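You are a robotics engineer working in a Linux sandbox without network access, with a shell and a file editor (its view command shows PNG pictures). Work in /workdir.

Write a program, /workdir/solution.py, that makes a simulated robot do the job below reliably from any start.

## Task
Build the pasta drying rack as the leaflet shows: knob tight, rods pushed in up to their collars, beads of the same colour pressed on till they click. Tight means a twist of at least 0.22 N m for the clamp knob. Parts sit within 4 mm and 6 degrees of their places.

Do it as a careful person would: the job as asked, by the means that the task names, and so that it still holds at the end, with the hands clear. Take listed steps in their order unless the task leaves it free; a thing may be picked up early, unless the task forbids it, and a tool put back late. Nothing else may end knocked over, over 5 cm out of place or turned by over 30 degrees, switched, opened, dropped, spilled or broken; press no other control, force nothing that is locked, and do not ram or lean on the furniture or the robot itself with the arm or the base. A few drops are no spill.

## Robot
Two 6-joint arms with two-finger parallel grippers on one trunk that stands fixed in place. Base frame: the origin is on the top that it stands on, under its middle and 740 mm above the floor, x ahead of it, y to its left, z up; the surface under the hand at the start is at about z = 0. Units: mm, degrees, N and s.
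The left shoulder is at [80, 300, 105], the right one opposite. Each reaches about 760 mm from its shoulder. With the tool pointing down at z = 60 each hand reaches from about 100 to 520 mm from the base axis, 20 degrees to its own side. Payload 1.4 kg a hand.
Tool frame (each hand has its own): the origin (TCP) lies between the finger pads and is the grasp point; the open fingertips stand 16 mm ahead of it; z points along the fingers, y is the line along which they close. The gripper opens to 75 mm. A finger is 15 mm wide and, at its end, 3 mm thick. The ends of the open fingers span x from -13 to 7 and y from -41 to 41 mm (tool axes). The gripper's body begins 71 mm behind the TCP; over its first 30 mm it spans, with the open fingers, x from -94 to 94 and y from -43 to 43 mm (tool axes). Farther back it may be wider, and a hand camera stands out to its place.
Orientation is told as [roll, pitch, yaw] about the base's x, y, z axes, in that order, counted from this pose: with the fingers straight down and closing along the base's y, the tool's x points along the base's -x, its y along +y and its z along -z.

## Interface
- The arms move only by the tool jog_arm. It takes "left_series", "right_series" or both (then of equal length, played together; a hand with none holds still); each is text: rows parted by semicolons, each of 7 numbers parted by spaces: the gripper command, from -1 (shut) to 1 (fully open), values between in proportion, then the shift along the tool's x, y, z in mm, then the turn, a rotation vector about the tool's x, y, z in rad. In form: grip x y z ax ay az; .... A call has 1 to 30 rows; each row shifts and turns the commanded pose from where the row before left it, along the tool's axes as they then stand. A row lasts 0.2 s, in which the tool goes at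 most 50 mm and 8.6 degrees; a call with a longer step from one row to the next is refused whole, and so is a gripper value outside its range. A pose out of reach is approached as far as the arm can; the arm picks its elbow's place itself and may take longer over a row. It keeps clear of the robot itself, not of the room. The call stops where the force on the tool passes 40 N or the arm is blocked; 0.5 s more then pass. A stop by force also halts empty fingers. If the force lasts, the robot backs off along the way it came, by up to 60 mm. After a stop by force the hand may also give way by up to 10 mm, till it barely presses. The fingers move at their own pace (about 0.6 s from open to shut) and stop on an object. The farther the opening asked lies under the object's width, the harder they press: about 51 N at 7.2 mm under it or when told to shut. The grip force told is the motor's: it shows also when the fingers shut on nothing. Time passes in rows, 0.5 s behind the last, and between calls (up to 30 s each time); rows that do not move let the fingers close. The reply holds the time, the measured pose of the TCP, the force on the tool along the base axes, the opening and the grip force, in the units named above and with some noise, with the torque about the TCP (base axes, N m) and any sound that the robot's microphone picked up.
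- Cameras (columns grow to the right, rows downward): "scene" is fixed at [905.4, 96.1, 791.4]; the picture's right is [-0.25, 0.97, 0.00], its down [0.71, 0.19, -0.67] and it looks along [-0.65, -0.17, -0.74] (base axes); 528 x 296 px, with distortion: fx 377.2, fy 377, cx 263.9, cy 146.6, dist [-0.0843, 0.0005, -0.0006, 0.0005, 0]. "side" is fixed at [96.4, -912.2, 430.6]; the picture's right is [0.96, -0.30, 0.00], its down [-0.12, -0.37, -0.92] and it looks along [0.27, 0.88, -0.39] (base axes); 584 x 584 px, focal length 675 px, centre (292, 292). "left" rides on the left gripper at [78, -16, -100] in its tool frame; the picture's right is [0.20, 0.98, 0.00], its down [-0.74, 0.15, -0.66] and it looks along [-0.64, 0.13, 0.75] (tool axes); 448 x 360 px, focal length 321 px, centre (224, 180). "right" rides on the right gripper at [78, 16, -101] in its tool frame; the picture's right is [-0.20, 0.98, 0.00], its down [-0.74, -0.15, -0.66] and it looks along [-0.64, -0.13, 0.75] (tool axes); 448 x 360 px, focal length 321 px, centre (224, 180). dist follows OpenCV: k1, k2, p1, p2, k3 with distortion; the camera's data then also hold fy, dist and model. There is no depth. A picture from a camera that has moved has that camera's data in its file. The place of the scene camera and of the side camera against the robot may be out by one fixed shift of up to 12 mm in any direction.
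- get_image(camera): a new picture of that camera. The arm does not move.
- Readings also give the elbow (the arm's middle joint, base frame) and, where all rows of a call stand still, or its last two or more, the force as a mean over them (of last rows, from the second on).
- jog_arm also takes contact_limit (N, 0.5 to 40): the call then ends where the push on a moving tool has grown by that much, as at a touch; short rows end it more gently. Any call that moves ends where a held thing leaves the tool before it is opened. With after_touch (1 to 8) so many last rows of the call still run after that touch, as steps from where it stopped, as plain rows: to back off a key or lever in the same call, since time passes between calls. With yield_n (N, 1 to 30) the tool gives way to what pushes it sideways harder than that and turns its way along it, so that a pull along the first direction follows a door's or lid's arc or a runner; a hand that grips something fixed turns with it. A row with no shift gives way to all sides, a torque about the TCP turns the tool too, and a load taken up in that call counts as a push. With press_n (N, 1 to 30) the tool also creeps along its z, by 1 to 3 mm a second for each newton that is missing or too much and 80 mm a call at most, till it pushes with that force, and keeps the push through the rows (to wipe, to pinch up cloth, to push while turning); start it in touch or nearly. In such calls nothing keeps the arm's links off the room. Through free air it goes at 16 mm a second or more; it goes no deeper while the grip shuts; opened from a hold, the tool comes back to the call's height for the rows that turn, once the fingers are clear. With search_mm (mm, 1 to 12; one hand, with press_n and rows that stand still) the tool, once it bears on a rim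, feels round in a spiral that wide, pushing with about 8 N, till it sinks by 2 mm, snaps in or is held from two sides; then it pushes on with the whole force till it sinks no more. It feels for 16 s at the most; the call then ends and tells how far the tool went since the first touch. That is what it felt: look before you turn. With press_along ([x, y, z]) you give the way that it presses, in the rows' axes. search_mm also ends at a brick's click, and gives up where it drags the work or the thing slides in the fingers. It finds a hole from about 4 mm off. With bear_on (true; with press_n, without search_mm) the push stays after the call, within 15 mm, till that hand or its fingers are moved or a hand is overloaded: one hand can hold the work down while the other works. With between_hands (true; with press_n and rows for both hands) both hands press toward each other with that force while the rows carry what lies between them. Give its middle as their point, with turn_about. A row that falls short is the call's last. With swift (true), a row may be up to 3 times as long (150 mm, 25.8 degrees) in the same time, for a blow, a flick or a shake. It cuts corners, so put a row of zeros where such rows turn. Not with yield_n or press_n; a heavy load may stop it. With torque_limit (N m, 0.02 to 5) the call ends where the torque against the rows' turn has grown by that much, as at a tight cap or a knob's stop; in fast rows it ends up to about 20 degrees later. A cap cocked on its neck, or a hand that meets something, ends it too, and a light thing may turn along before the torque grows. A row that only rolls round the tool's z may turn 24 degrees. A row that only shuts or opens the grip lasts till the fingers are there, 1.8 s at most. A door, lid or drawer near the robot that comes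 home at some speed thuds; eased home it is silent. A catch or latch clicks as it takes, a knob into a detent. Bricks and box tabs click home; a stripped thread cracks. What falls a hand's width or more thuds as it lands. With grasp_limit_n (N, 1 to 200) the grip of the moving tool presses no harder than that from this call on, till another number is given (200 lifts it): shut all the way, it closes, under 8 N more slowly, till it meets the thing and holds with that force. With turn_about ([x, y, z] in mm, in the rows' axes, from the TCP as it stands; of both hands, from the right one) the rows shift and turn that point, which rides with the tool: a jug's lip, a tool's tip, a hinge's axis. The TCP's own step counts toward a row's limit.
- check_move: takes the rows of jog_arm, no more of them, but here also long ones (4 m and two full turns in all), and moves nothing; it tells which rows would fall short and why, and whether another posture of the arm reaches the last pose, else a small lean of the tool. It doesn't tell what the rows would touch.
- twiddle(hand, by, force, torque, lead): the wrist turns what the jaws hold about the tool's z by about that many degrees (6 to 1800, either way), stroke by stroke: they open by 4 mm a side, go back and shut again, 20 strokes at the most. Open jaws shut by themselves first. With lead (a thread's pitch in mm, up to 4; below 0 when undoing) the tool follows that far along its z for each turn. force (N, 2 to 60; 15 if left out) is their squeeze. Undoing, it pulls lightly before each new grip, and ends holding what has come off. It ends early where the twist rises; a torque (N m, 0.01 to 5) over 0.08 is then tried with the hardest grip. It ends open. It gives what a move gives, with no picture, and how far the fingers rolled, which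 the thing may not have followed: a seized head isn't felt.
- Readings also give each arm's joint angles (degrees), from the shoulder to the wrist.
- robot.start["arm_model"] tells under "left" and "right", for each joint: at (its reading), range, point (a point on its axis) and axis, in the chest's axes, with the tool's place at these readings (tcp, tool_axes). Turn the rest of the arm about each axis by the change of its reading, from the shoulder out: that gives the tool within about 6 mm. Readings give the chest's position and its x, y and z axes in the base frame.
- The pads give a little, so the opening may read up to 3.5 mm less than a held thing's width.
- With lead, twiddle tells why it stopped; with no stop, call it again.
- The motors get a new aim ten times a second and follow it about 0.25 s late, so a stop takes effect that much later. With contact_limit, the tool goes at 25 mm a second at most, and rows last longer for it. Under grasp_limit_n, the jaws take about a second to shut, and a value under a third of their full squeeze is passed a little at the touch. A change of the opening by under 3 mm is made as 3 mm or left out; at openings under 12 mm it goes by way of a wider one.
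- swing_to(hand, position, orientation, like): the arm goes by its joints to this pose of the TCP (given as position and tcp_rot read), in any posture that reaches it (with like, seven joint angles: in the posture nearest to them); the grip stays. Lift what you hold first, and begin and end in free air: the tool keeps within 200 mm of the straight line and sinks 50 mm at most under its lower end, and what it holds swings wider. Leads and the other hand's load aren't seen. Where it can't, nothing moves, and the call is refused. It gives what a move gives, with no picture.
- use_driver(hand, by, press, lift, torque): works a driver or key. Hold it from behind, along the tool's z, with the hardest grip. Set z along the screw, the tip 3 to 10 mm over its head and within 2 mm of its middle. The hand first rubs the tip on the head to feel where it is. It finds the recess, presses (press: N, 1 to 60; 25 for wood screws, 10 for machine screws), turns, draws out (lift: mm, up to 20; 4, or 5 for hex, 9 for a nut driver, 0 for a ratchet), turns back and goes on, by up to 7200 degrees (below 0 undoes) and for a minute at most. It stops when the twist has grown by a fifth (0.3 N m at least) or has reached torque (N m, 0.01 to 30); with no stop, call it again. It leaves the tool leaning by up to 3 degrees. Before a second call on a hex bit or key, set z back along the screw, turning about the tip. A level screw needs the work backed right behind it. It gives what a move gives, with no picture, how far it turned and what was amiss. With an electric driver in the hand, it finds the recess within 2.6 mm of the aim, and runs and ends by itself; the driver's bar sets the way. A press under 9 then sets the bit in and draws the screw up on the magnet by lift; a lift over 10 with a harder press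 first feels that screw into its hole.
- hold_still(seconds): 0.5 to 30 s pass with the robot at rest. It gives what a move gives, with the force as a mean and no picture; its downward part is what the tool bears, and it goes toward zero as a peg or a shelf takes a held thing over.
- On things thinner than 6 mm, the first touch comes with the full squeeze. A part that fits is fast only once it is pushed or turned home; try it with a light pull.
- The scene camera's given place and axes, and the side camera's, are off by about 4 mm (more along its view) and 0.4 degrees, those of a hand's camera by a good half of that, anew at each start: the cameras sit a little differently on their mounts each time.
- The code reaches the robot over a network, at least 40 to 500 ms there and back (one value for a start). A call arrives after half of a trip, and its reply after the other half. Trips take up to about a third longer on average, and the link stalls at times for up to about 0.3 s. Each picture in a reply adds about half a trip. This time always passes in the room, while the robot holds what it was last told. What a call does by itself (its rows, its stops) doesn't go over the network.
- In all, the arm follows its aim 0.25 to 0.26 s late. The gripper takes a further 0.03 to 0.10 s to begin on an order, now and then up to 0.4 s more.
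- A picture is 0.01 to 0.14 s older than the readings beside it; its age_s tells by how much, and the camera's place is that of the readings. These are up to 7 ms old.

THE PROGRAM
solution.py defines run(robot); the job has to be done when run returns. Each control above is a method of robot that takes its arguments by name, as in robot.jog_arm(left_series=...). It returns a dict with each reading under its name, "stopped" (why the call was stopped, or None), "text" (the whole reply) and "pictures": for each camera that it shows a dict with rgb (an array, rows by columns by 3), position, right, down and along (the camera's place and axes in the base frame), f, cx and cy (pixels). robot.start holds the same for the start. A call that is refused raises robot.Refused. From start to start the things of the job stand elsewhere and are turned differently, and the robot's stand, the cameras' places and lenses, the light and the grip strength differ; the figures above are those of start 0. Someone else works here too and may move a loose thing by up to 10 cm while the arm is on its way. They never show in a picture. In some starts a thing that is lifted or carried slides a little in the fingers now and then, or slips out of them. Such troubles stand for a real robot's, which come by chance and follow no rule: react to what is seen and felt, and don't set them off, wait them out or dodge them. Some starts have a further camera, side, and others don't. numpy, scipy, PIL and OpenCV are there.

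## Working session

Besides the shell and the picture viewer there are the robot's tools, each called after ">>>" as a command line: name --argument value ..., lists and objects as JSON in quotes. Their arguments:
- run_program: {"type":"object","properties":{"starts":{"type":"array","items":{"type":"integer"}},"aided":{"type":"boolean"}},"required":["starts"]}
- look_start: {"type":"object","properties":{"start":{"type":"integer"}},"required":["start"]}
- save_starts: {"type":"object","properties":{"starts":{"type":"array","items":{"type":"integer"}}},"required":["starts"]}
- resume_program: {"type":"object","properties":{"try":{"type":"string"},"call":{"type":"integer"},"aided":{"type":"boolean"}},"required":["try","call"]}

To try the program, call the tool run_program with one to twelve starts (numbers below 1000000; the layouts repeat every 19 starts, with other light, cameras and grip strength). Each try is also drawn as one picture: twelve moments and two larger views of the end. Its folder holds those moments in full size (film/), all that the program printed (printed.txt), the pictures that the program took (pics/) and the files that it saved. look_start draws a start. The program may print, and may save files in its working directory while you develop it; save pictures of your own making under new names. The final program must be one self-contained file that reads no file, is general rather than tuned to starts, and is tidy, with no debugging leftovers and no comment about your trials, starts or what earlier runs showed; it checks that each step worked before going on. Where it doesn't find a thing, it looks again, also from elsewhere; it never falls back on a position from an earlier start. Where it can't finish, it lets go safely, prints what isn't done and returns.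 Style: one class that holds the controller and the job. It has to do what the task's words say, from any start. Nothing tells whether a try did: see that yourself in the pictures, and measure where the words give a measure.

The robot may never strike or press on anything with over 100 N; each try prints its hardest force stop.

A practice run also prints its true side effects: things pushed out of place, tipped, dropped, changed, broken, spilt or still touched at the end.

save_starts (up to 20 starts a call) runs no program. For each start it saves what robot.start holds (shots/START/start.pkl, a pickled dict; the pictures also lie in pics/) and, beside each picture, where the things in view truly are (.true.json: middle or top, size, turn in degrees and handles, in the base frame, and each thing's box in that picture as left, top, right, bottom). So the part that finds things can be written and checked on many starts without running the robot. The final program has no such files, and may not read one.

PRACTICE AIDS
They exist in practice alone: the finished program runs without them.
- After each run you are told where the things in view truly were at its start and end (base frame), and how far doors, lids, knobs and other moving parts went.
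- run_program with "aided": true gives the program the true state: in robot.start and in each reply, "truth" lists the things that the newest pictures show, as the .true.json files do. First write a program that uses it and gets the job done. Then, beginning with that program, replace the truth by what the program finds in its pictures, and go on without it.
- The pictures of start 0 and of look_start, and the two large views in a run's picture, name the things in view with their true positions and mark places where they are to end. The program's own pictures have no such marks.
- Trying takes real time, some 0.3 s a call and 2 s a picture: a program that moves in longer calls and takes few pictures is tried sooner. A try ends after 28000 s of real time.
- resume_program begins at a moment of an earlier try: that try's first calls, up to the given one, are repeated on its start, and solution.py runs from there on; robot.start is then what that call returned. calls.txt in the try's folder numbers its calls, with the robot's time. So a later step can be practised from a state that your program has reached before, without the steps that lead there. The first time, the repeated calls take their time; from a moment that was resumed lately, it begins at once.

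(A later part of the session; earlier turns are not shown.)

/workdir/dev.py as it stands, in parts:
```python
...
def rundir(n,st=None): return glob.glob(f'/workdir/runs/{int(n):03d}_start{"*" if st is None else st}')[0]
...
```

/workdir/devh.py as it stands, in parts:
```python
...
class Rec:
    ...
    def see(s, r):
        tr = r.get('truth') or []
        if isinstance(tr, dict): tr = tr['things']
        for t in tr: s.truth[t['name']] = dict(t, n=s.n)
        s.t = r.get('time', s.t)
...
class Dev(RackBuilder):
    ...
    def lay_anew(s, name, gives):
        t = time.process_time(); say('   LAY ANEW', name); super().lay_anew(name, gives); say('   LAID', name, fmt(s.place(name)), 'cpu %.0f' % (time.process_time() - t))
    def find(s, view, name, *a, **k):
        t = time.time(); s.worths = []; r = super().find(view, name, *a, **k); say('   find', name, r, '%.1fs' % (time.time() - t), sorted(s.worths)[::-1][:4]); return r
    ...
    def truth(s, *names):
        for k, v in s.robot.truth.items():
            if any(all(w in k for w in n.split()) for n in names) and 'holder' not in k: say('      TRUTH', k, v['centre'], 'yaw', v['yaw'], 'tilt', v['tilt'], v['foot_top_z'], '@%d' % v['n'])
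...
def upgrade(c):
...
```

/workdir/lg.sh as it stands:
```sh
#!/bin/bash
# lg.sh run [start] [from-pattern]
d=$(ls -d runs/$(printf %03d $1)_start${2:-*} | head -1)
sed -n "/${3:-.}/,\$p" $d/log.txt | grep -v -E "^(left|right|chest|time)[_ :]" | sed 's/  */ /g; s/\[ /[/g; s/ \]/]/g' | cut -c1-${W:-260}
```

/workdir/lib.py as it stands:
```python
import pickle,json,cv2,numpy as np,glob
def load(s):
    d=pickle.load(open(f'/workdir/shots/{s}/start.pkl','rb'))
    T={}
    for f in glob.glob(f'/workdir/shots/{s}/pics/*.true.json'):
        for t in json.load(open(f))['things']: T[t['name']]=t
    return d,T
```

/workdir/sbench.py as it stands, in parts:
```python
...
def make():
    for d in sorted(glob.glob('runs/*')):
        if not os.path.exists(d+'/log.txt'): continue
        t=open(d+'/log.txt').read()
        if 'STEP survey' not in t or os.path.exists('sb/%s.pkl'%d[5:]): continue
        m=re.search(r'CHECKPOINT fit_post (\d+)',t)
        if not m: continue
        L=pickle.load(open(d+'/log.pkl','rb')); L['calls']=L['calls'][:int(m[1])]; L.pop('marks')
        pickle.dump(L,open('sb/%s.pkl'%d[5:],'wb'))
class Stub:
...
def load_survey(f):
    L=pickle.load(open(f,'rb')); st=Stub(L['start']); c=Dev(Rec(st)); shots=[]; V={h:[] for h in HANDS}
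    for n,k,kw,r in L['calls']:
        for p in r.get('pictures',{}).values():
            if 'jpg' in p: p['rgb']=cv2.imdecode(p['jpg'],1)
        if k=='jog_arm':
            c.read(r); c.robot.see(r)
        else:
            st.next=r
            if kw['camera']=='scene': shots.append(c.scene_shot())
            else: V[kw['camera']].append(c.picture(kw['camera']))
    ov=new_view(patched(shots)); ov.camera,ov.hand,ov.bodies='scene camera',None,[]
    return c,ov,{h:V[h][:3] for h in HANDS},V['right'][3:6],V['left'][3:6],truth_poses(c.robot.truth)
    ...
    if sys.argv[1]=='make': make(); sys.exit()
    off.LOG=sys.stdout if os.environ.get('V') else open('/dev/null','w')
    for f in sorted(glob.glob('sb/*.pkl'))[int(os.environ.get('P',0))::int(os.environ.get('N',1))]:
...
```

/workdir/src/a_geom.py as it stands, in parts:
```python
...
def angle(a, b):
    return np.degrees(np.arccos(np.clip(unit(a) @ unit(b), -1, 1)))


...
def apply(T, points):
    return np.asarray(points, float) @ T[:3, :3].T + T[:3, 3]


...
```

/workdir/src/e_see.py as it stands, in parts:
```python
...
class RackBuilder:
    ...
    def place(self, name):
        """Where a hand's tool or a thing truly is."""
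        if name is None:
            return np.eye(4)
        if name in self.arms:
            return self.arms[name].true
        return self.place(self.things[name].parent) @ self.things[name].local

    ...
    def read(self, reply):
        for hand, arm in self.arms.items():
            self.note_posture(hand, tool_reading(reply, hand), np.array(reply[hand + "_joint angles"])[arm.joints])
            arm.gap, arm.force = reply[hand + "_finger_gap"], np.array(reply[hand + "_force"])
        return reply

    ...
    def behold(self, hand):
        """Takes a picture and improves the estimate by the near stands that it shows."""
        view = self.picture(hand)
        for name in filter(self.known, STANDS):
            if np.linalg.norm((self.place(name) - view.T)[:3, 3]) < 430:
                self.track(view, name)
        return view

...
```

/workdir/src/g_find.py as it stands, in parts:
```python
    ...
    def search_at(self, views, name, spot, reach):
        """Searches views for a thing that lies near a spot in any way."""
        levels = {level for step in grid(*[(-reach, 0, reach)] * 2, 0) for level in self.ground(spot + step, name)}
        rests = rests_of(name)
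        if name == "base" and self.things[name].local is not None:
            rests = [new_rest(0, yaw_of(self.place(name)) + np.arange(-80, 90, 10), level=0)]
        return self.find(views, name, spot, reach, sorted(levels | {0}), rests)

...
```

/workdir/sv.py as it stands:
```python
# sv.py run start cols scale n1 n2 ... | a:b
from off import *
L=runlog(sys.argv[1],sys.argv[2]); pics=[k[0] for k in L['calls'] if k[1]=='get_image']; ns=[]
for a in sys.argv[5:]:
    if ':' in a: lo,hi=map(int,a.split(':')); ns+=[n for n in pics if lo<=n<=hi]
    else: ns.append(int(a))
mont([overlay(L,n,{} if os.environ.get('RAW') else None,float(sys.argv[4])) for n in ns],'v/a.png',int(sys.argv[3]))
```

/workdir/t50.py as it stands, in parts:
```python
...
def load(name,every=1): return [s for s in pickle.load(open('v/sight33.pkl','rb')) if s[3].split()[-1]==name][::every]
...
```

```bash
cd /workdir; for s in 101 104; do echo "##### $s"; W=200 ./lg.sh 39 $s "STEP awkward" | grep -E "STEP|PICK|LAID|AWK|FAIL|TRUTH|find knob| knob False" | cut -c1-200; done; cat runs/037_start101/printed.txt
```

```text
##### 101
=== STEP awkward 165 t107 cpu29
 PICK left knob lean 35 [395.9 240. 15.9] y0.0 t0.0
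 TRUTH clamp knob [396.0, 239.0, 31.0] yaw -30.0 tilt 0 [16.0, 46.0] @59
 TRUTH clamp knob [394.0, 239.0, 58.0] yaw -30.0 tilt 0 [43.0, 73.0] @70
 AWKWARD LAY 165 hold 35
 knob False m0.15 n104 d[-0.1 0.4 -6.8] [-2.3 -0. 0.] -> [210. 125. 16.2] y165.0 t90.0
!!! FAIL the knob is not where it was
 TRUTH knob [214 127 15] y162 t0 e[-18 2 1]
=== STEP fetch t144 cpu36
 find knob True 7.5s [(0.65, [213, 130, 0], 0, 0), (0.65, [213, 129, 0], 0, 0), (0.64, [214, 129, 0], 0, 0), (0.64, [214, 128, 0], 0, 0)]
 find knob True 1.5s [(0.65, [211, 131, 0], 0, 0), (0.64, [215, 127, 0], 0, 0), (0.64, [215, 127, 0], 0, 0), (0.64, [215, 127, 0], 0, 0)]
 PICK left knob lean 35 [214. 128. -0.] y-0.0 t0.0
 TRUTH clamp knob [214.0, 127.0, 15.0] yaw 162.0 tilt 0 [0.0, 30.0] @83
 TRUTH clamp knob [214.0, 129.0, 44.0] yaw 162.0 tilt 1 [28.0, 59.0] @92
 TRUTH knob [214 129 44] y162 t1 e[0 1 0]
=== STEP awkward 15 t172 cpu45
 knob False m0.35 n103 d[-0.2 -0.3 0.9] [-5.8 0. 0.] -> [245. 160. 16.2] y180.0 t90.0
!!! FAIL the knob is not where it was
 TRUTH knob [235 153 15] y-43 t67 e[-5 7 1]
 find knob True 5.8s [(0.71, [249, 157, 9], -171, 70), (0.71, [249, 157, 9], -172, 70), (0.71, [249, 157, 9], -172, 70), (0.71, [249, 157, 9], -172, 70)]
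 knob False m0.43 n104 d[-0.1 1.4 -0.4] [-1.2 0. 0.1] -> [242.2 165.1 16.2] y-149.2 t90.0
 find knob True 1.6s [(0.46, [242, 163, 16], -150, 90), (0.45, [242, 165, 16], -148, 90), (0.45, [242, 165, 16], -149, 90), (0.45, [242, 165, 16], -149, 90)]
 PICK left knob lean 90 [242.2 165.1 16.2] y-149.2 t90.0
 TRUTH clamp knob [235.0, 153.0, 15.0] yaw -43.0 tilt 67 [-12.0, 42.0] @106
 knob False m0.33 n121 d[0.8 3.2 -0.9] [2.5 0. 0.1] -> [242.2 165.1 16.2] y-149.2 t90.0
!!! FAIL the knob is not where it was
 TRUTH beam [393 189 29] y-87 t0 e[-8 -28 0] | knob [235 153 15] y-43 t67 e[-6 4 1]
 find knob True 6.2s [(0.51, [225, 153, 0], 0, 0), (0.51, [225, 153, 0], 0, 0), (0.5, [226, 153, 0], 0, 0), (0.5, [220, 155, 0], 0, 0)]
 find knob True 1.7s [(0.5, [227, 153, 0], 0, 0), (0.5, [227, 153, 0], 0, 0), (0.5, [227, 153, 0], 0, 0), (0.5, [226, 153, 0], 0, 0)]
 PICK right knob lean 42 [226.2 152.4 -0.1] y-0.0 t0.0
 TRUTH clamp knob [235.0, 153.0, 15.0] yaw -43.0 tilt 67 [-12.0, 42.0] @114
 knob False m0.38 n106 d[2.5 0.7 -2.] [-0.1 0.1 0.] -> [226.1 152.5 -0.1] y-0.0 t0.0
!!! FAIL the knob is not where it was
 TRUTH beam [393 189 29] y-87 t0 e[-8 -28 0] | knob [235 153 15] y-43 t67 e[-9 -1 0]
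 find knob True 9.1s [(0.73, [249, 156, 9], -170, 70), (0.73, [248, 158, 9], -163, 70), (0.73, [248, 158, 9], -163, 70), (0.61, [246, 164, 9], -150, 70)]
 find knob True 1.6s [(0.69, [248, 156, 9], -169, 70), (0.69, [248, 156, 9], -169, 70), (0.69, [248, 155, 9], -170, 70), (0.66, [246, 162, 9], -150, 70)]
 PICK left knob lean 70 [247.9 155.6 9.3] y-171.0 t66.2
 TRUTH clamp knob [235.0, 153.0, 15.0] yaw -43.0 tilt 67 [-12.0, 42.0] @124
 TRUTH clamp knob [235.0, 153.0, 43.0] yaw -42.0 tilt 67 [17.0, 70.0] @133
 AWKWARD LAY 15 hold 70
 TRUTH beam [393 189 29] y-87 t0 e[-9 -29 0] | knob [223 129 15] y142 t67 e[2 2 1]
=== STEP fetch t314 cpu96
 find knob True 6.3s [(0.53, [234, 136, 16], 180, 90), (0.53, [232, 138, 16], -172, 90), (0.52, [234, 128, 9], 150, 70), (0.52, [232, 138, 16], -173, 90)]
 knob False m0.43 n104 d[0.6 1.4 1.3] [-1.3 -0. 0.] -> [231.9 138.7 16.2] y7.8 t90.0
 find knob True 2.3s [(0.47, [232, 139, 16], -172, 90), (0.47, [232, 139, 16], -172, 90), (0.47, [232, 139, 16], -172, 90), (0.45, [234, 136, 16], 180, 90)]
 PICK left knob lean 58 [231.9 138.7 16.2] y7.8 t90.0
 TRUTH clamp knob [223.0, 129.0, 15.0] yaw 142.0 tilt 67 [-12.0, 42.0] @146
 knob False m0.35 n107 d[-1.2 0.1 0.5] [-3.2 -0.1 0.] -> [231.9 138.7 16.2] y7.8 t90.0
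!!! FAIL the knob is not where it was
 TRUTH beam [393 189 29] y-87 t0 e[-8 -29 0] | knob [223 129 15] y142 t67 e[-6 8 1]
 find knob True 7.4s [(0.55, [233, 124, 9], 143, 70), (0.54, [236, 125, 9], 150, 70), (0.53, [233, 124, 9], 145, 70), (0.53, [233, 124, 9], 145, 70)]
 knob False m0.34 n104 d[0.4 3. -0.5] [-5.8 0. 0.2] -> [231.8 124.2 16.2] y147.0 t90.0
 find knob True 1.8s [(0.46, [235, 125, 16], 150, 90), (0.46, [231, 121, 16], 150, 90), (0.45, [235, 125, 9], 150, 70), (0.45, [233, 125, 9], 144, 70)]
 PICK left knob lean 90 [231.8 124.2 16.2] y147.0 t90.0
 TRUTH clamp knob [223.0, 129.0, 15.0] yaw 142.0 tilt 67 [-12.0, 42.0] @157
 knob False m0.35 n105 d[-0.9 2.3 -3.2] [0.8 0. 0.] -> [231.8 124.2 16.2] y146.9 t90.0
!!! FAIL the knob is not where it was
 TRUTH beam [393 189 29] y-87 t0 e[-8 -29 0] | knob [223 129 15] y142 t67 e[-3 5 1]
 find knob True 9.6s [(0.53, [232, 124, 9], 150, 70), (0.52, [231, 125, 9], 152, 70), (0.52, [231, 124, 9], 152, 70), (0.52, [231, 124, 9], 152, 70)]
 find knob False 1.3s [(0.43, [233, 123, 16], 153, 90), (0.43, [233, 123, 16], 152, 90), (0.43, [233, 123, 16], 152, 90), (0.43, [233, 122, 16], 150, 90)]
 find knob True 7.7s [(0.51, [233, 138, 16], -169, 90), (0.51, [233, 138, 16], -169, 90), (0.51, [232, 138, 16], -168, 90), (0.49, [234, 136, 16], 180, 90)]
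 find knob False 0.9s [(0.41, [218, 132, 0], 0, 0), (0.39, [230, 140, 16], -150, 90), (0.39, [230, 139, 16], -152, 90), (0.39, [230, 139, 16], -152, 90)]
 find knob True 7.7s [(0.53, [230, 124, 16], 151, 90), (0.53, [230, 124, 16], 151, 90), (0.53, [230, 124, 16], 151, 90), (0.53, [230, 124, 16], 150, 90)]
 knob False m0.39 n106 d[-0.5 0.4 -1.1] [-4. 0. 0.1] -> [230.2 123.7 16.2] y150.3 t90.0
 find knob True 1.7s [(0.46, [232, 136, 16], -175, 90), (0.46, [232, 122, 16], 150, 90), (0.46, [230, 124, 16], 151, 90), (0.46, [230, 123, 16], 151, 90)]
 PICK left knob lean 90 [230.2 123.7 16.2] y150.3 t90.0
 TRUTH clamp knob [223.0, 129.0, 15.0] yaw 142.0 tilt 67 [-12.0, 42.0] @173
 knob False m0.30 n106 d[-0.6 -1.3 -3.9] [0.9 0. 0.] -> [230.2 123.7 16.2] y150.3 t90.0
!!! FAIL the knob is not where it was
 TRUTH beam [393 189 29] y-87 t0 e[-8 -29 0] | knob [223 129 15] y142 t67 e[-6 2 1]
 find knob True 6.5s [(0.52, [233, 119, 16], 131, 90), (0.52, [232, 118, 16], 131, 90), (0.52, [201, 131, 16], 26, 90), (0.52, [201, 131, 16], 26, 90)]
 knob False m0.47 n90 d[1.7 1.3 0.6] [-2.9 1.3 0.9] -> [233.2 124.1 9.2] y144.6 t68.4
 find knob True 1.3s [(0.49, [231, 125, 9], 150, 70), (0.49, [231, 125, 9], 150, 70), (0.46, [231, 125, 16], 150, 90), (0.46, [231, 125, 16], 150, 90)]
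 PICK left knob lean 70 [233.2 124.1 9.2] y144.6 t68.4
 TRUTH clamp knob [223.0, 129.0, 15.0] yaw 142.0 tilt 67 [-12.0, 42.0] @181
 knob False m0.35 n94 d[-2.2 2.4 -3.7] [-0.1 -1. 0.] -> [233.2 124.1 9.2] y144.6 t68.4
!!! FAIL the knob is not where it was
 TRUTH beam [393 189 29] y-87 t0 e[-8 -29 0]
 find knob True 5.9s [(0.52, [237, 122, 9], 150, 70), (0.51, [239, 121, 9], 145, 70), (0.51, [239, 121, 9], 145, 70), (0.5, [233, 140, 16], -150, 90)]
 knob False m0.38 n119 d[-2.4 1.7 0.6] [0. -0.2 0.] -> [222.9 133.7 30.] y-0.0 t180.0
 find knob True 1.4s [(0.46, [220, 131, 30], 0, 180), (0.45, [232, 139, 16], -150, 90), (0.45, [222, 127, 0], 0, 0), (0.45, [222, 127, 0], 0, 0)]
 PICK right knob lean 142 [222.9 133.7 30.] y-0.0 t180.0
 TRUTH clamp knob [223.0, 129.0, 15.0] yaw 142.0 tilt 67 [-12.0, 42.0] @189
 knob False m0.36 n121 d[2.4 0.7 -0.4] [-0. -0.1 -0.] -> [222.9 133.7 30.] y-0.0 t180.0
!!! FAIL the knob is not where it was
 TRUTH beam [393 189 29] y-87 t0 e[-8 -29 0] | knob [223 129 15] y142 t67 e[0 5 0]
 find knob True 5.6s [(0.78, [209, 125, 9], 15, 70), (0.78, [209, 125, 9], 15, 70), (0.78, [209, 125, 9], 15, 70), (0.78, [209, 124, 9], 30, 70)]
 find knob True 0.7s [(0.78, [209, 125, 9], 14, 70), (0.71, [208, 124, 9], 20, 70), (0.71, [208, 124, 9], 20, 70), (0.59, [207, 123, 9], 30, 70)]
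 PICK left knob lean 58 [208.2 124.5 9.] y14.0 t67.4
 TRUTH clamp knob [223.0, 129.0, 15.0] yaw 142.0 tilt 67 [-12.0, 42.0] @199
 TRUTH clamp knob [223.0, 128.0, 43.0] yaw 142.0 tilt 67 [16.0, 70.0] @208
 TRUTH beam [393 189 29] y-87 t0 e[-8 -29 0] | knob [223 128 43] y142 t67 e[-1 -1 1]
=== STEP awkward 120 t495 cpu184
 AWKWARD LAY 120 hold 58
 TRUTH beam [393 189 29] y-87 t0 e[-9 -29 0] | knob [413 281 33] y-161 t96 e[-1 0 -1] | blue bead [342 322 26] y165 t90 e[0 -1 0]
=== STEP fetch t509 cpu185
 find knob True 4.3s [(0.69, [421, 269, 32], 123, 90), (0.69, [420, 266, 32], 120, 90), (0.69, [418, 268, 32], 120, 90), (0.68, [421, 269, 32], 123, 90)]
 find knob True 1.2s [(0.66, [419, 267, 32], 120, 90), (0.65, [422, 268, 32], 122, 90), (0.65, [422, 268, 32], 122, 90), (0.65, [419, 271, 32], 120, 90)]
 PICK left knob lean 58 [421.2 268.3 32.3] y-60.1 t90.0
 TRUTH clamp knob [413.0, 281.0, 33.0] yaw -161.0 tilt 96 [9.0, 57.0] @220
 TRUTH clamp knob [413.0, 280.0, 61.0] yaw -160.0 tilt 96 [37.0, 85.0] @229
 TRUTH beam [393 189 29] y-87 t0 e[-9 -29 0] | knob [413 280 61] y-160 t96 e[-1 0 0]
##### 104
=== STEP awkward 0 t126 cpu30
 find knob False 5.5s [(0.27, [335, 266, 32], 60, 90), (0.24, [313, 56, 30], 0, 180), (0.22, [301, 64, 0], 0, 0), (0.21, [321, 52, 9], 150, 70)]
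 find knob False 5.6s [(0.25, [336, 266, 32], 60, 90), (0.25, [332, 286, 32], -30, 90), (0.24, [356, 266, 25], 120, 70), (0.16, [352, 286, 46], 0, 180)]
 find knob False 5.5s [(0.22, [356, 266, 25], 120, 70), (0.2, [352, 286, 46], 0, 180), (0.16, [298, 278, 16], 0, 0), (0.11, [344, 274, 32], -90, 90)]
 find knob True 6.7s [(0.53, [542, 243, 9], -152, 70), (0.53, [542, 243, 9], -152, 70), (0.53, [542, 243, 9], -152, 70), (0.52, [546, 246, 9], -150, 70)]
 find knob True 1.3s [(0.75, [544, 237, 30], 0, 180), (0.74, [540, 235, 30], 0, 180), (0.74, [540, 235, 30], 0, 180), (0.74, [540, 235, 30], 0, 180)]
 PICK left knob lean 135 [540.1 235.5 30.] y0.0 t180.0
 TRUTH clamp knob [542.0, 236.0, 15.0] yaw 85.0 tilt 180 [0.0, 30.0] @69
 knob False m0.09 n122 d[-0.3 -1.5 3.5] [0.1 -0.2 -0.] -> [540.1 235.5 30.] y0.0 t180.0
!!! FAIL the knob is not where it was
 TRUTH knob [635 258 15] y82 t180 e[-95 -22 0]
 find knob True 3.7s [(0.77, [633, 259, 30], 0, 180), (0.77, [633, 259, 30], 0, 180), (0.77, [633, 259, 30], 0, 180), (0.77, [628, 260, 30], 0, 180)]
 find knob True 1.0s [(0.68, [634, 259, 30], 0, 180), (0.68, [634, 259, 30], 0, 180), (0.68, [633, 259, 30], 0, 180), (0.68, [633, 259, 30], 0, 180)]
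 PICK left knob lean 135 [632.7 258.8 29.9] y-0.0 t180.0
 TRUTH clamp knob [635.0, 258.0, 15.0] yaw 82.0 tilt 180 [0.0, 30.0] @77
 TRUTH clamp knob [633.0, 260.0, 38.0] yaw 83.0 tilt 179 [23.0, 53.0] @87
 knob False m0.24 n104 d[-0.2 3.9 -8.1] [-2.8 0. -0.] -> [350. 195. 32.2] y45.0 t90.0
!!! FAIL the knob is not where it was
 TRUTH knob [351 195 31] y-41 t68 e[10 11 1]
 find knob True 6.6s [(0.47, [366, 199, 25], 180, 70), (0.47, [366, 199, 25], 180, 70), (0.47, [366, 199, 25], 180, 70), (0.47, [366, 199, 25], 180, 70)]
 find knob True 1.7s [(0.55, [335, 185, 32], 38, 90), (0.55, [334, 185, 32], 38, 90), (0.52, [348, 194, 16], 0, 0), (0.49, [350, 195, 16], 0, 0)]
 PICK left knob lean 90 [336. 184.1 32.2] y38.0 t90.0
 TRUTH clamp knob [351.0, 195.0, 31.0] yaw -41.0 tilt 68 [7.0, 55.0] @101
 knob False m0.38 n121 d[1.3 -1.4 0.3] [-1.9 0. 0.] -> [336.1 184. 32.2] y38.0 t90.0
!!! FAIL the knob is not where it was
 TRUTH 
 find knob True 9.5s [(0.56, [336, 192, 25], 60, 70), (0.56, [334, 192, 25], 60, 70), (0.56, [334, 191, 25], 53, 70), (0.56, [334, 191, 25], 53, 70)]
 knob False m0.39 n123 d[-1.9 -4.5 -1.1] [0.1 -0.1 -0.2] -> [333.3 190.2 25.1] y52.9 t74.1
 find knob True 2.0s [(0.47, [333, 189, 25], 57, 70), (0.47, [333, 189, 25], 57, 70), (0.45, [333, 190, 25], 53, 70), (0.43, [364, 190, 32], 153, 90)]
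 PICK left knob lean 70 [333.3 190.2 25.1] y52.9 t74.1
 TRUTH clamp knob [351.0, 195.0, 31.0] yaw -41.0 tilt 68 [7.0, 55.0] @109
 knob False m0.54 n97 d[-0.1 -5.8 -0.7] [2.1 1.5 -0.6] -> [333.4 190.1 25.1] y52.9 t74.1
!!! FAIL the knob is not where it was
 TRUTH knob [351 195 31] y-41 t68 e[-9 7 -2]
 find knob True 6.9s [(0.47, [361, 206, 25], -150, 70), (0.47, [330, 188, 32], 26, 90), (0.47, [330, 188, 32], 26, 90), (0.47, [330, 188, 32], 26, 90)]
 find knob True 1.6s [(0.77, [344, 182, 25], 60, 70), (0.77, [340, 185, 25], 46, 70), (0.77, [340, 185, 25], 46, 70), (0.77, [340, 185, 25], 45, 70)]
 PICK left knob lean 70 [340.2 184.7 25.5] y45.1 t68.4
 TRUTH clamp knob [351.0, 195.0, 31.0] yaw -41.0 tilt 68 [7.0, 55.0] @117
 TRUTH clamp knob [352.0, 196.0, 60.0] yaw -41.0 tilt 68 [36.0, 83.0] @128
 AWKWARD LAY 0 hold 70
 knob False m0.42 n120 d[-1.1 -0.6 -5.5] [1. -0.1 -0.] -> [350. 195. 32.2] y0.0 t90.0
!!! FAIL the knob is not where it was
 TRUTH knob [366 194 31] y-86 t68 e[-1 1 1]
=== STEP fetch t328 cpu103
 find knob True 6.5s [(0.8, [351, 194, 25], 0, 70), (0.8, [351, 194, 25], 0, 70), (0.8, [351, 194, 25], 0, 70), (0.8, [351, 194, 25], 0, 70)]
 find knob True 0.9s [(0.8, [351, 194, 25], 0, 70), (0.8, [351, 194, 25], 0, 70), (0.8, [351, 194, 25], 0, 70), (0.8, [351, 194, 25], 0, 70)]
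 PICK left knob lean 70 [350.7 193.9 25.4] y0.2 t68.1
 TRUTH clamp knob [366.0, 194.0, 31.0] yaw -86.0 tilt 68 [7.0, 55.0] @140
 TRUTH clamp knob [364.0, 194.0, 58.0] yaw -86.0 tilt 68 [34.0, 81.0] @149
 LAID knob [343. 197.7 16.] y-0.0 t0.0 cpu 3
 PICK left knob lean 35 [343. 197.7 16.] y-0.0 t0.0
 TRUTH clamp knob [343.0, 198.0, 31.0] yaw -95.0 tilt 0 [16.0, 46.0] @157
 TRUTH clamp knob [343.0, 198.0, 60.0] yaw -95.0 tilt 0 [45.0, 75.0] @166
 TRUTH knob [343 198 60] y-95 t0 e[1 0 0]
=== STEP awkward 135 t383 cpu113
 AWKWARD LAY 135 hold 35
 knob False m0.32 n107 d[-0.1 -4.3 3.9] [0.3 0. -0.] -> [315. 370. 16.2] y135.0 t90.0
!!! FAIL the knob is not where it was
 TRUTH knob [306 379 15] y49 t68 e[-2 2 1]
=== STEP fetch t404 cpu117
 find knob True 5.3s [(0.75, [319, 370, 9], 150, 70), (0.74, [319, 370, 9], 136, 70), (0.74, [319, 370, 9], 136, 70), (0.74, [319, 370, 9], 136, 70)]
 find knob True 0.8s [(0.77, [321, 368, 9], 150, 70), (0.76, [319, 369, 9], 135, 70), (0.76, [318, 370, 9], 135, 70), (0.76, [318, 370, 9], 135, 70)]
 PICK left knob lean 35 [319.1 369.4 9.5] y137.7 t67.2
 TRUTH clamp knob [306.0, 379.0, 15.0] yaw 49.0 tilt 68 [-9.0, 39.0] @179
 TRUTH clamp knob [305.0, 380.0, 45.0] yaw 49.0 tilt 68 [21.0, 68.0] @189
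 TRUTH knob [305 380 45] y49 t68 e[2 0 0]
=== STEP awkward 210 t436 cpu124
 knob False m0.35 n108 d[-0.2 -2.1 3.3] [-2.6 0.2 0.] -> [350. 195. 32.2] y75.0 t90.0
!!! FAIL the knob is not where it was
 TRUTH knob [354 209 31] y-12 t68 e[0 0 1]
 find knob True 5.6s [(0.82, [352, 195, 25], 73, 70), (0.82, [352, 195, 25], 72, 70), (0.82, [352, 195, 25], 72, 70), (0.82, [348, 195, 25], 60, 70)]
 find knob True 0.8s [(0.8, [354, 193, 25], 90, 70), (0.8, [352, 194, 25], 73, 70), (0.8, [352, 194, 25], 73, 70), (0.8, [352, 194, 25], 73, 70)]
 PICK left knob lean 70 [351.2 195. 25.3] y76.8 t68.1
 TRUTH clamp knob [354.0, 209.0, 31.0] yaw -12.0 tilt 68 [7.0, 55.0] @202
 TRUTH clamp knob [354.0, 209.0, 60.0] yaw -13.0 tilt 68 [35.0, 84.0] @211
 AWKWARD LAY 210 hold 70
 TRUTH knob [371 187 33] y118 t96 e[2 0 -1]
=== STEP fetch t505 cpu137
 find knob True 5.8s [(0.77, [386, 195, 32], -150, 90), (0.77, [386, 194, 32], -152, 90), (0.77, [386, 194, 32], -152, 90), (0.77, [386, 194, 32], -152, 90)]
 find knob True 0.8s [(0.74, [386, 194, 32], -152, 90), (0.74, [386, 194, 32], -152, 90), (0.74, [386, 194, 32], -152, 90), (0.74, [386, 194, 32], -152, 90)]
 PICK left knob lean 90 [385.7 194.1 32.2] y28.9 t90.0
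 TRUTH clamp knob [371.0, 187.0, 33.0] yaw 118.0 tilt 96 [12.0, 54.0] @223
 TRUTH clamp knob [369.0, 188.0, 60.0] yaw 118.0 tilt 95 [40.0, 81.0] @233
 LAID knob [349.5 197.5 32.2] y-104.9 t90.0 cpu 4
 PICK left knob lean 58 [349.5 197.5 32.2] y-104.9 t90.0
 TRUTH clamp knob [352.0, 212.0, 33.0] yaw -15.0 tilt 96 [12.0, 54.0] @241
 TRUTH clamp knob [352.0, 211.0, 61.0] yaw -15.0 tilt 96 [40.0, 82.0] @250
 TRUTH knob [352 211 61] y-15 t96 e[1 -1 0]
calls 615 pics 163 cpu 159
```

```bash
cd /workdir; cat > t62.py <<'E'
# t62.py run start [variant]: replay every search for the knob
from sbench import *
import off
d=rundir(sys.argv[1],sys.argv[2]); L=pickle.load(open(d+'/log.pkl','rb'))
n0,dd=pickle.load(open(d+'/ck_fit_post.pkl','rb')); c=Dev.__new__(Dev); c.__dict__.update(dd); upgrade(c); st=Stub(L['start']); c.robot=Rec(st,n0); c.marks={}
off.LOG=open('/dev/null','w'); exec(os.environ.get('X',''))
txt=open(d+'/log.txt').read().split('\n'); pic=None; finds=[]
for l in txt:
    m=re.match(r'#(\d+) t\d+ PIC',l)
    if m: pic=int(m[1])
    if l.startswith('   find knob') and pic>n0: finds.append((pic,float(re.search(r'([\d.]+)s',l)[1])<3.2))
second={n for n,s in finds if s}; first={n for n,s in finds if not s}
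c.things['post'].lost=True; c.things['post'].parent=None; out=[]; t0=time.process_time()
def report(ok):
    tr=c.robot.truth['clamp knob']; T=c.place('knob'); e=np.linalg.norm(apply(T,c.things['knob'].shape.centre)-tr['centre']); dt=angle(T[:3,2],Z)-tr['tilt']
    return ('%s%.2f e%.0f t%.0f d%.0f'%('' if e<3.5 and abs(dt)<8 else '**',max(c.worths)[0],e,dt,np.degrees(np.arctan2(T[1,2],T[0,2])))) if ok else 'none %.2f'%max(c.worths+[(0,)])[0]
for n,kk,kw,r in L['calls'][n0:]:
    c.robot.see(r)
    if kk=='jog_arm': c.read(r)
    elif kw['camera']!='scene' and n in first|second:
        for p in r['pictures'].values():
            if 'jpg' in p: p['rgb']=cv2.imdecode(p['jpg'],1)
        st.next=r; c.things['knob'].lost=True; v=c.behold(kw['camera']); P=np.array(c.robot.truth['clamp knob']['centre'])*(1,1,0)
        if n in first:
            views=[v]; ok=c.search_at(views,'knob',P+(10,10,0),150); where=c.place('knob')[:3,3]; print('\n',n,report(ok),end=' ',flush=True)
        else:
            ok=c.search_at(views+[v],'knob',where,30); print('|',n,report(ok),end=' ',flush=True)
print('\ncpu %.0f'%(time.process_time()-t0))
E
(python3 t62.py 39 101 > v/a1.txt 2>&1 & python3 t62.py 39 104 > v/a2.txt 2>&1; wait); cat v/a1.txt v/a2.txt; export X='RESTS["knob"][1].twins=RESTS["knob"][3].twins=range(30,360,30)'; (python3 t62.py 39 101 > v/a1.txt 2>&1 & python3 t62.py 39 104 > v/a2.txt 2>&1; wait); cat v/a1.txt v/a2.txt
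```

```text
 81 0.63 e2 t0 d-4 | 83 0.63 e1 t0 d90 
 104 0.68 e2 t-1 d-172 | 106 **0.46 e7 t23 d-149 
 112 **0.52 e7 t23 d176 | 114 **0.49 e9 t-67 d41 
 122 0.71 e1 t-1 d-171 | 124 0.67 e1 t-1 d-171 
 144 **0.51 e10 t23 d-172 | 146 **0.45 e10 t23 d-171 
 155 **0.56 e4 t5 d142 | 157 none 0.45 
 163 **0.51 e5 t2 d153 | 165 none 0.44 
 167 none 0.43 | 169 **0.49 e3 t23 d16 
 171 **0.51 e6 t23 d150 | 173 **0.46 e9 t23 d-175 
 179 **0.49 e7 t23 d140 | 181 **0.48 e6 t23 d138 
 187 **0.51 e6 t6 d144 | 189 **0.49 e2 t23 d14 
 197 none 0.43 | 199 **0.53 e2 t23 d-3 
 218 0.68 e2 t-6 d122 | 220 0.66 e2 t-6 d122 
cpu 92
Traceback (most recent call last):
  File "/workdir/t62.py", line 25, in <module>
    views=[v]; ok=c.search_at(views,'knob',P+(10,10,0),150); where=c.place('knob')[:3,3]; print('\n',n,report(ok),end=' ',flush=True)
                                                                   ~~~~~~~^^^^^^^^
  File "src", line 985, in place
ValueError: matmul: Input operand 1 does not have enough dimensions (has 0, gufunc core with signature (n?,k),(k,m?)->(n?,m?) requires 1)

 81 0.63 e2 t0 d-4 | 83 0.63 e1 t0 d90 
 104 0.69 e2 t-0 d-172 | 106 **0.46 e7 t23 d-149 
 112 **0.52 e7 t23 d176 | 114 **0.49 e9 t-67 d48 
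 122 0.71 e1 t-1 d-171 | 124 0.68 e1 t-1 d-171 
 144 0.74 e2 t2 d15 | 146 0.69 e1 t1 d14 
 155 0.72 e1 t2 d15 | 157 0.68 e1 t1 d14 
 163 0.69 e1 t2 d15 | 165 0.69 e0 t2 d15 
 167 0.70 e1 t3 d13 | 169 0.70 e1 t0 d15 
 171 0.76 e0 t0 d15 | 173 0.74 e1 t1 d15 
 179 **0.51 e11 t23 d34 | 181 0.68 e1 t2 d13 
 187 0.73 e0 t1 d14 | 189 0.69 e1 t1 d14 
 197 0.74 e1 t1 d14 | 199 0.75 e1 t1 d14 
 218 0.69 e3 t-6 d119 | 220 0.65 e2 t-6 d123 
cpu 104
Traceback (most recent call last):
  File "/workdir/t62.py", line 25, in <module>
    views=[v]; ok=c.search_at(views,'knob',P+(10,10,0),150); where=c.place('knob')[:3,3]; print('\n',n,report(ok),end=' ',flush=True)
                                                                   ~~~~~~~^^^^^^^^
  File "src", line 985, in place
ValueError: matmul: Input operand 1 does not have enough dimensions (has 0, gufunc core with signature (n?,k),(k,m?)->(n?,m?) requires 1)
```

```bash
cd /workdir; cat src/b_vision.py
```

```text
def ramp(value, low, high):
    return np.clip((value - low) / (high - low), 0, 1)


def paint_maps(rgb):
    """For each paint, how well each pixel agrees with it (0 to 1)."""
    smooth = cv2.GaussianBlur(rgb.astype(np.float32), (0, 0), 0.8)
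    level = np.log(smooth + 6)
    warm, gold = level[..., 0] - level[..., 1], level[..., 1] - level[..., 2]
    bright = smooth.max(2)
    washed = ramp(bright, 235, 252)
    maps = {
        "any": np.ones_like(warm),
        "tray": ramp(warm - 0.1 * gold, 0.02, -0.06) * ramp(warm, -0.36, -0.26) * ramp(gold, 0.2, 0.32)
        * ramp(gold, 1.15, 0.95),
        "wood": ramp(gold + 0.25 * washed, 0.5, 0.6) * ramp(gold - 1.5 * warm, 0.05, 0.17) * ramp(bright, 35, 60)
        * ramp(warm + 0.2 * washed, 0.14, 0.22) * ramp(gold - 2 * warm - 0.15 * washed, 0.5, 0.35),
        "brown": ramp(warm, 0.32, 0.42) * ramp(gold - 0.75 * warm, -0.1, 0.1),
        "dark": np.maximum(ramp(bright, 64, 44) * ramp(warm, 0.5, 0.4), ramp(bright, 155, 105) * ramp(warm, -0.05, 0.03)
                           * ramp(warm + gold + 0.005 * bright, 1.16, 1.04)),
        "paper": ramp(bright, 70, 110) * ramp(warm, -0.06, 0.0) * ramp(warm + gold, 0.62, 0.48) * ramp(gold, 0.0, 0.08),
        "red": ramp(warm, 0.35, 0.55) * ramp(gold - 0.75 * warm, 0.1, -0.05),
        "yellow": ramp(gold - 2 * warm, 0.35, 0.55) * ramp(warm, -0.06, 0.02) * ramp(gold, 0.55, 0.7)
        * ramp(bright, 50, 90),
        "green": ramp(warm - 0.5 * gold, -0.44, -0.6) * ramp(warm, -0.08, -0.18),
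        "blue": ramp(gold + warm, 0.2, -0.05),
    }
    return np.stack([maps[name] for name in PAINTS], -1).astype(np.float32)


def new_view(picture):
    """A picture without its lens's distortion, with the camera's given pose and the paint maps."""
    rgb, centre = np.asarray(picture["rgb"]), np.array([picture["cx"], picture["cy"]]) - 0.5
    if picture.get("dist") is not None:
        lens = np.array([[picture["f"], 0, centre[0]], [0, picture["f"], centre[1]], [0, 0, 1]])
        rgb = cv2.undistort(rgb, lens, np.asarray(picture["dist"], float))
    axes = Rotation.from_matrix(np.array([picture["right"], picture["down"], picture["along"]]).T).as_matrix()
    smooth = cv2.GaussianBlur(rgb.astype(np.float32), (0, 0), 0.6)
    return SimpleNamespace(T=pose(picture["position"], axes), f=picture["f"], centre=centre, rgb=rgb, smooth=smooth,
                           coarse=np.log(cv2.GaussianBlur(smooth, (0, 0), 1.0) + 30), paints=paint_maps(rgb))


def patched(shots):
    """One picture from (picture, bodies) pairs of a fixed camera, each pixel from where the bodies are farthest."""
    view, rooms = new_view(shots[0][0]), []
    for _, bodies in shots:
        free = np.ones(view.rgb.shape[:2], np.uint8)
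        for shape, T in bodies:
            corners = np.clip(project(view, apply(T, shape.cloud)), -5000, 5000).astype(np.int32)
            cv2.fillConvexPoly(free, cv2.convexHull(corners), 0)
        rooms.append(cv2.distanceTransform(free, cv2.DIST_L2, 3) - cv2.distanceTransform(1 - free, cv2.DIST_L2, 3))
    choice = np.argmax(rooms, axis=0)[None, ..., None]
    return dict(shots[0][0], rgb=np.take_along_axis(np.array([shot[0]["rgb"] for shot in shots]), choice, 0)[0])


def paint_at(view, pixels, paints):
    """Agreement of the pixels (one row of them for each entry of paints) with those paints."""
    height, width = view.rgb.shape[:2]
    column = np.clip(np.rint(pixels[..., 0]), 0, width - 1).astype(int)
    row = np.clip(np.rint(pixels[..., 1]), 0, height - 1).astype(int)
    return view.paints[row, column, paints.reshape((-1,) + (1,) * (pixels.ndim - 2))]


def outline(view, shape, T, blockers):
    """The shape's edge points that the view should show; borders are those at which their paint ends."""
    eye = view.T[:3, 3]
    points, outs, paints = visible_edges(shape, apply(inv(T), eye))
    world = apply(T, points)
    pixels = project(view, world)
    keep = in_frame(view, pixels, 4) & ((world - eye) @ view.T[:3, 2] > 20)
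    keep[keep] = ~hidden(eye, world[keep], [(shape, T, -0.55), *blockers])
    world, outs = world[keep], outs[keep] @ T[:3, :3].T
    beyond = 2 * (world + 2 * outs) - eye
    alike = [(shape, T, 0), *(body for body in blockers if body[0].paint == shape.paint)]
    borders = (paints[keep] > 0) & ((paints[keep] != shape.paint) | ~hidden(eye, beyond, alike))
    return SimpleNamespace(points=points[keep], pixels=pixels[keep], normals=unit((outs @ view.T[:3, :3])[:, :2]),
                           outs=outs, paints=paints[keep], borders=borders, share=keep.sum() / max(len(keep), 1))


def edge_profiles(view, edges, reach):
    """For the places along each edge point's normal: their worth with and nearly without the paint, and offsets."""
    steps = np.arange(-reach - 2, reach + 3)
    line = edges.pixels[:, None] + steps[:, None] * edges.normals[:, None]
    along = edges.normals[:, None, ::-1] * (1.2, -1.2)
    colour = sum(sample(view.smooth, line + k * along) for k in (-1, 0, 1)) / 3
    slope = np.linalg.norm(colour[:, 2:] - colour[:, :-2], axis=2)
    before, middle, after = slope[:, :-2], slope[:, 1:-1], slope[:, 2:]
    peak = (middle >= before) & (middle > after)
    places = steps[2:-2] + np.where(peak, 0.5 * (after - before) / np.maximum(2 * middle - before - after, 1e-3), 0)
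    contrast = middle / (colour[:, 2:-2].mean(2) + 30)
    own = paint_at(view, line[:, 2:-2] - 2 * edges.normals[:, None], edges.paints)
    own *= 1 - edges.borders[:, None] * paint_at(view, line[:, 2:-2] + 2.5 * edges.normals[:, None], edges.paints)
    strength = peak * ramp(contrast, 0.05, 0.2) * in_frame(view, line[:, 2:-2])
    return strength * (0.35 + 0.65 * own), strength * (0.75 + 0.25 * own), places


def edge_slopes(view, T, edges):
    """How far each edge point moves along its normal, in pixels, for a nudge of the shape."""
    in_view = inv(view.T) @ T
    local = apply(in_view, edges.points)
    n, depth = edges.normals, local[:, 2:]
    push = np.c_[n, -(n * local[:, :2]).sum(1, keepdims=True) / depth] * view.f / depth @ in_view[:3, :3]
    return np.c_[push, np.cross(edges.points, push)]


def fit_edges(view, shape, start, expected, spread, blockers, reach=8):
    """Fits a shape to the picture's edges, from start on, held to expected by the covariance spread."""
    T, firmness = start, np.linalg.inv(spread + np.diag([1e-4] * 3 + [1e-8] * 3))
    for reach in (reach, max(reach // 2, 3), 3, 2):
        edges = outline(view, shape, T, blockers)
        if len(edges.points) < 10:
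            return None
        worth, strength, places = edge_profiles(view, edges, reach + 1)
        slopes, pull = edge_slopes(view, T, edges), offset(T, expected)
        rows, step = np.arange(len(worth)), np.zeros(6)
        for width in np.geomspace(reach * 0.6, max(reach * 0.2, 0.6), 5):
            miss = places - (slopes @ step)[:, None]
            votes = worth / (1 + (miss / width) ** 2) ** 2
            best = votes.argmax(1)
            weight = votes[rows, best] / (0.6 + width) ** 2
            information = slopes.T @ (slopes * weight[:, None])
            step = np.linalg.solve(information + firmness, slopes.T @ (weight * places[rows, best]) + firmness @ pull)
        T = nudge(T, step)
    leeway = max(shape.leeway * view.f / np.linalg.norm(apply(T, shape.centre) - view.T[:3, 3]), 1.3)
    support = (strength * np.exp(-(miss / leeway) ** 2)).max(1)
    colours = paint_at(view, edges.pixels - 2 * edges.normals, edges.paints)[edges.paints >= PAINTS.index("red")]
    return SimpleNamespace(T=T, information=information, match=support.mean(), count=len(support), edges=edges,
                           support=support, colours=colours)


def best_fit(view, shape, starts, expected, spread, blockers, reach):
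    fits = [fit_edges(view, shape, start, expected, spread, blockers, reach) for start in starts]
    return max(filter(None, fits), key=lambda fit: fit.match * fit.count ** 0.3, default=None)


def bore_vote(view, shape, T, blockers):
    """Up to 1 where a view shows a shape's dark bore at the end at which T has it, down to -1 where at the other."""
    facing = unit(apply(inv(T), view.T[:3, 3]))[1]
    rings = np.array([2 * ring(Y, 12), 6.3 * ring(Y, 12)])
    ends = np.sign(facing) * shape.high[1] + np.linspace(-1.2, 1.2, 5)
    points = apply(T, [rings + end * Y for end in ends])
    pixels = project(view, points)
    if not shape.bored or not in_frame(view, pixels).all() or hidden(view.T[:3, 3], points[2, 1], blockers).any():
        return 0
    bright = sample(view.smooth, pixels).max(-1) + 10
    dark = np.log(np.percentile(bright[:, 1], 20, axis=1) / bright[:, 0].mean(1)).max()
    return -np.sign(facing) * ramp(abs(facing), 0.2, 0.5) * np.clip((dark - 0.2 * abs(facing)) / 0.15, -1, 1)


def sight_doubt(view, fit):
    """How wrong a fit's distance may be, since blur and rounded edges change a thing's size in the picture."""
    sight = apply(inv(fit.T), view.T[:3, 3]) - fit.edges.points.mean(0)
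    sight = np.r_[sight * 0.6 / np.ptp(fit.edges.pixels, axis=0).mean(), 0, 0, 0]
    return np.outer(sight, sight)


def border_score(view, inner, outer, paints):
    """For points just inside and outside of a border: how well the picture shows the paint ending there."""
    inner, outer = project(view, inner), project(view, outer)
    seen = in_frame(view, inner) & in_frame(view, outer)
    contrast = ramp(np.linalg.norm(sample(view.coarse, inner) - sample(view.coarse, outer), axis=-1), 0.08, 0.3)
    return (seen * (0.3 * contrast + 0.7 * (paint_at(view, inner, paints) - paint_at(view, outer, paints)))).sum(0)


def border_points(view, shape, T, count):
    """Some points on a shape's borders, whether in the picture or not, their ways outward and their paints."""
    wide = SimpleNamespace(T=pose(view.T[:3, 3], align(Z, T[:3, 3] - view.T[:3, 3])), f=0.1, centre=view.centre,
                           rgb=view.rgb)
    edges = outline(wide, shape, T, [])
    rows = np.flatnonzero(edges.borders)
    if len(rows):
        shares = np.cumsum(np.bincount(edges.paints[rows])[edges.paints[rows]] ** -0.6)
        rows = rows[np.searchsorted(shares, np.linspace(0, shares[-1], count))]
    return apply(T, edges.points[rows]), edges.outs[rows], edges.paints[rows]


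def search_places(view, shape, rests, centre, reach, step, count=5):
    """The likeliest poses of a shape that lies as one of the rests, shifted to within reach of centre."""
    cells = int(np.ceil(reach / 80))
    middles = (np.arange(cells) - (cells - 1) / 2) * 2 * reach / cells
    shifts, found = grid(*[np.arange(-reach / cells, reach / cells + 1, step)] * 2, 0), []
    for middle, rest in product(grid(centre[0] + middles, centre[1] + middles, 0), rests):
        points, outs, paints = border_points(view, shape, shifted(rest, middle), 60)
        points, outs = points[:, None] + shifts, 0.7 * step * outs[:, None]
        score = border_score(view, points - outs, points + outs, paints) / 60
        found.append((score.max(), shifted(rest, middle + shifts[score.argmax()])))
    return sorted(found, key=lambda entry: -entry[0])[:count]


def search_tilt(views, bodies):
    """The turn of a camera, the same in all of its views, by which they agree best with the known bodies."""
    turns = Rotation.from_rotvec(np.radians(grid(*[np.arange(-9, 9.1, 0.75)] * 2, np.arange(-7.5, 8, 1.5))))
    score = 0
    for view, (shape, T) in product(views, bodies):
        points, outs, paints = border_points(view, shape, T, 50)
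        ends = [np.einsum("kji,nj->nki", turns.as_matrix(), apply(inv(view.T), points + side * outs))
                for side in (-6, 6)]
        score = score + border_score(view, *(apply(view.T, end) for end in ends), paints)
    return turns[score.argmax()].as_matrix()
```

```bash
cd /workdir; sed -i "s/where=c.place('knob')\[:3,3\]; print/where=c.place('knob')[:3,3] if ok else P; print/" t62.py; RAW=1 python3 sv.py 39 101 3 1 104 106 112 114 179 144
```

```text
(no output)
```

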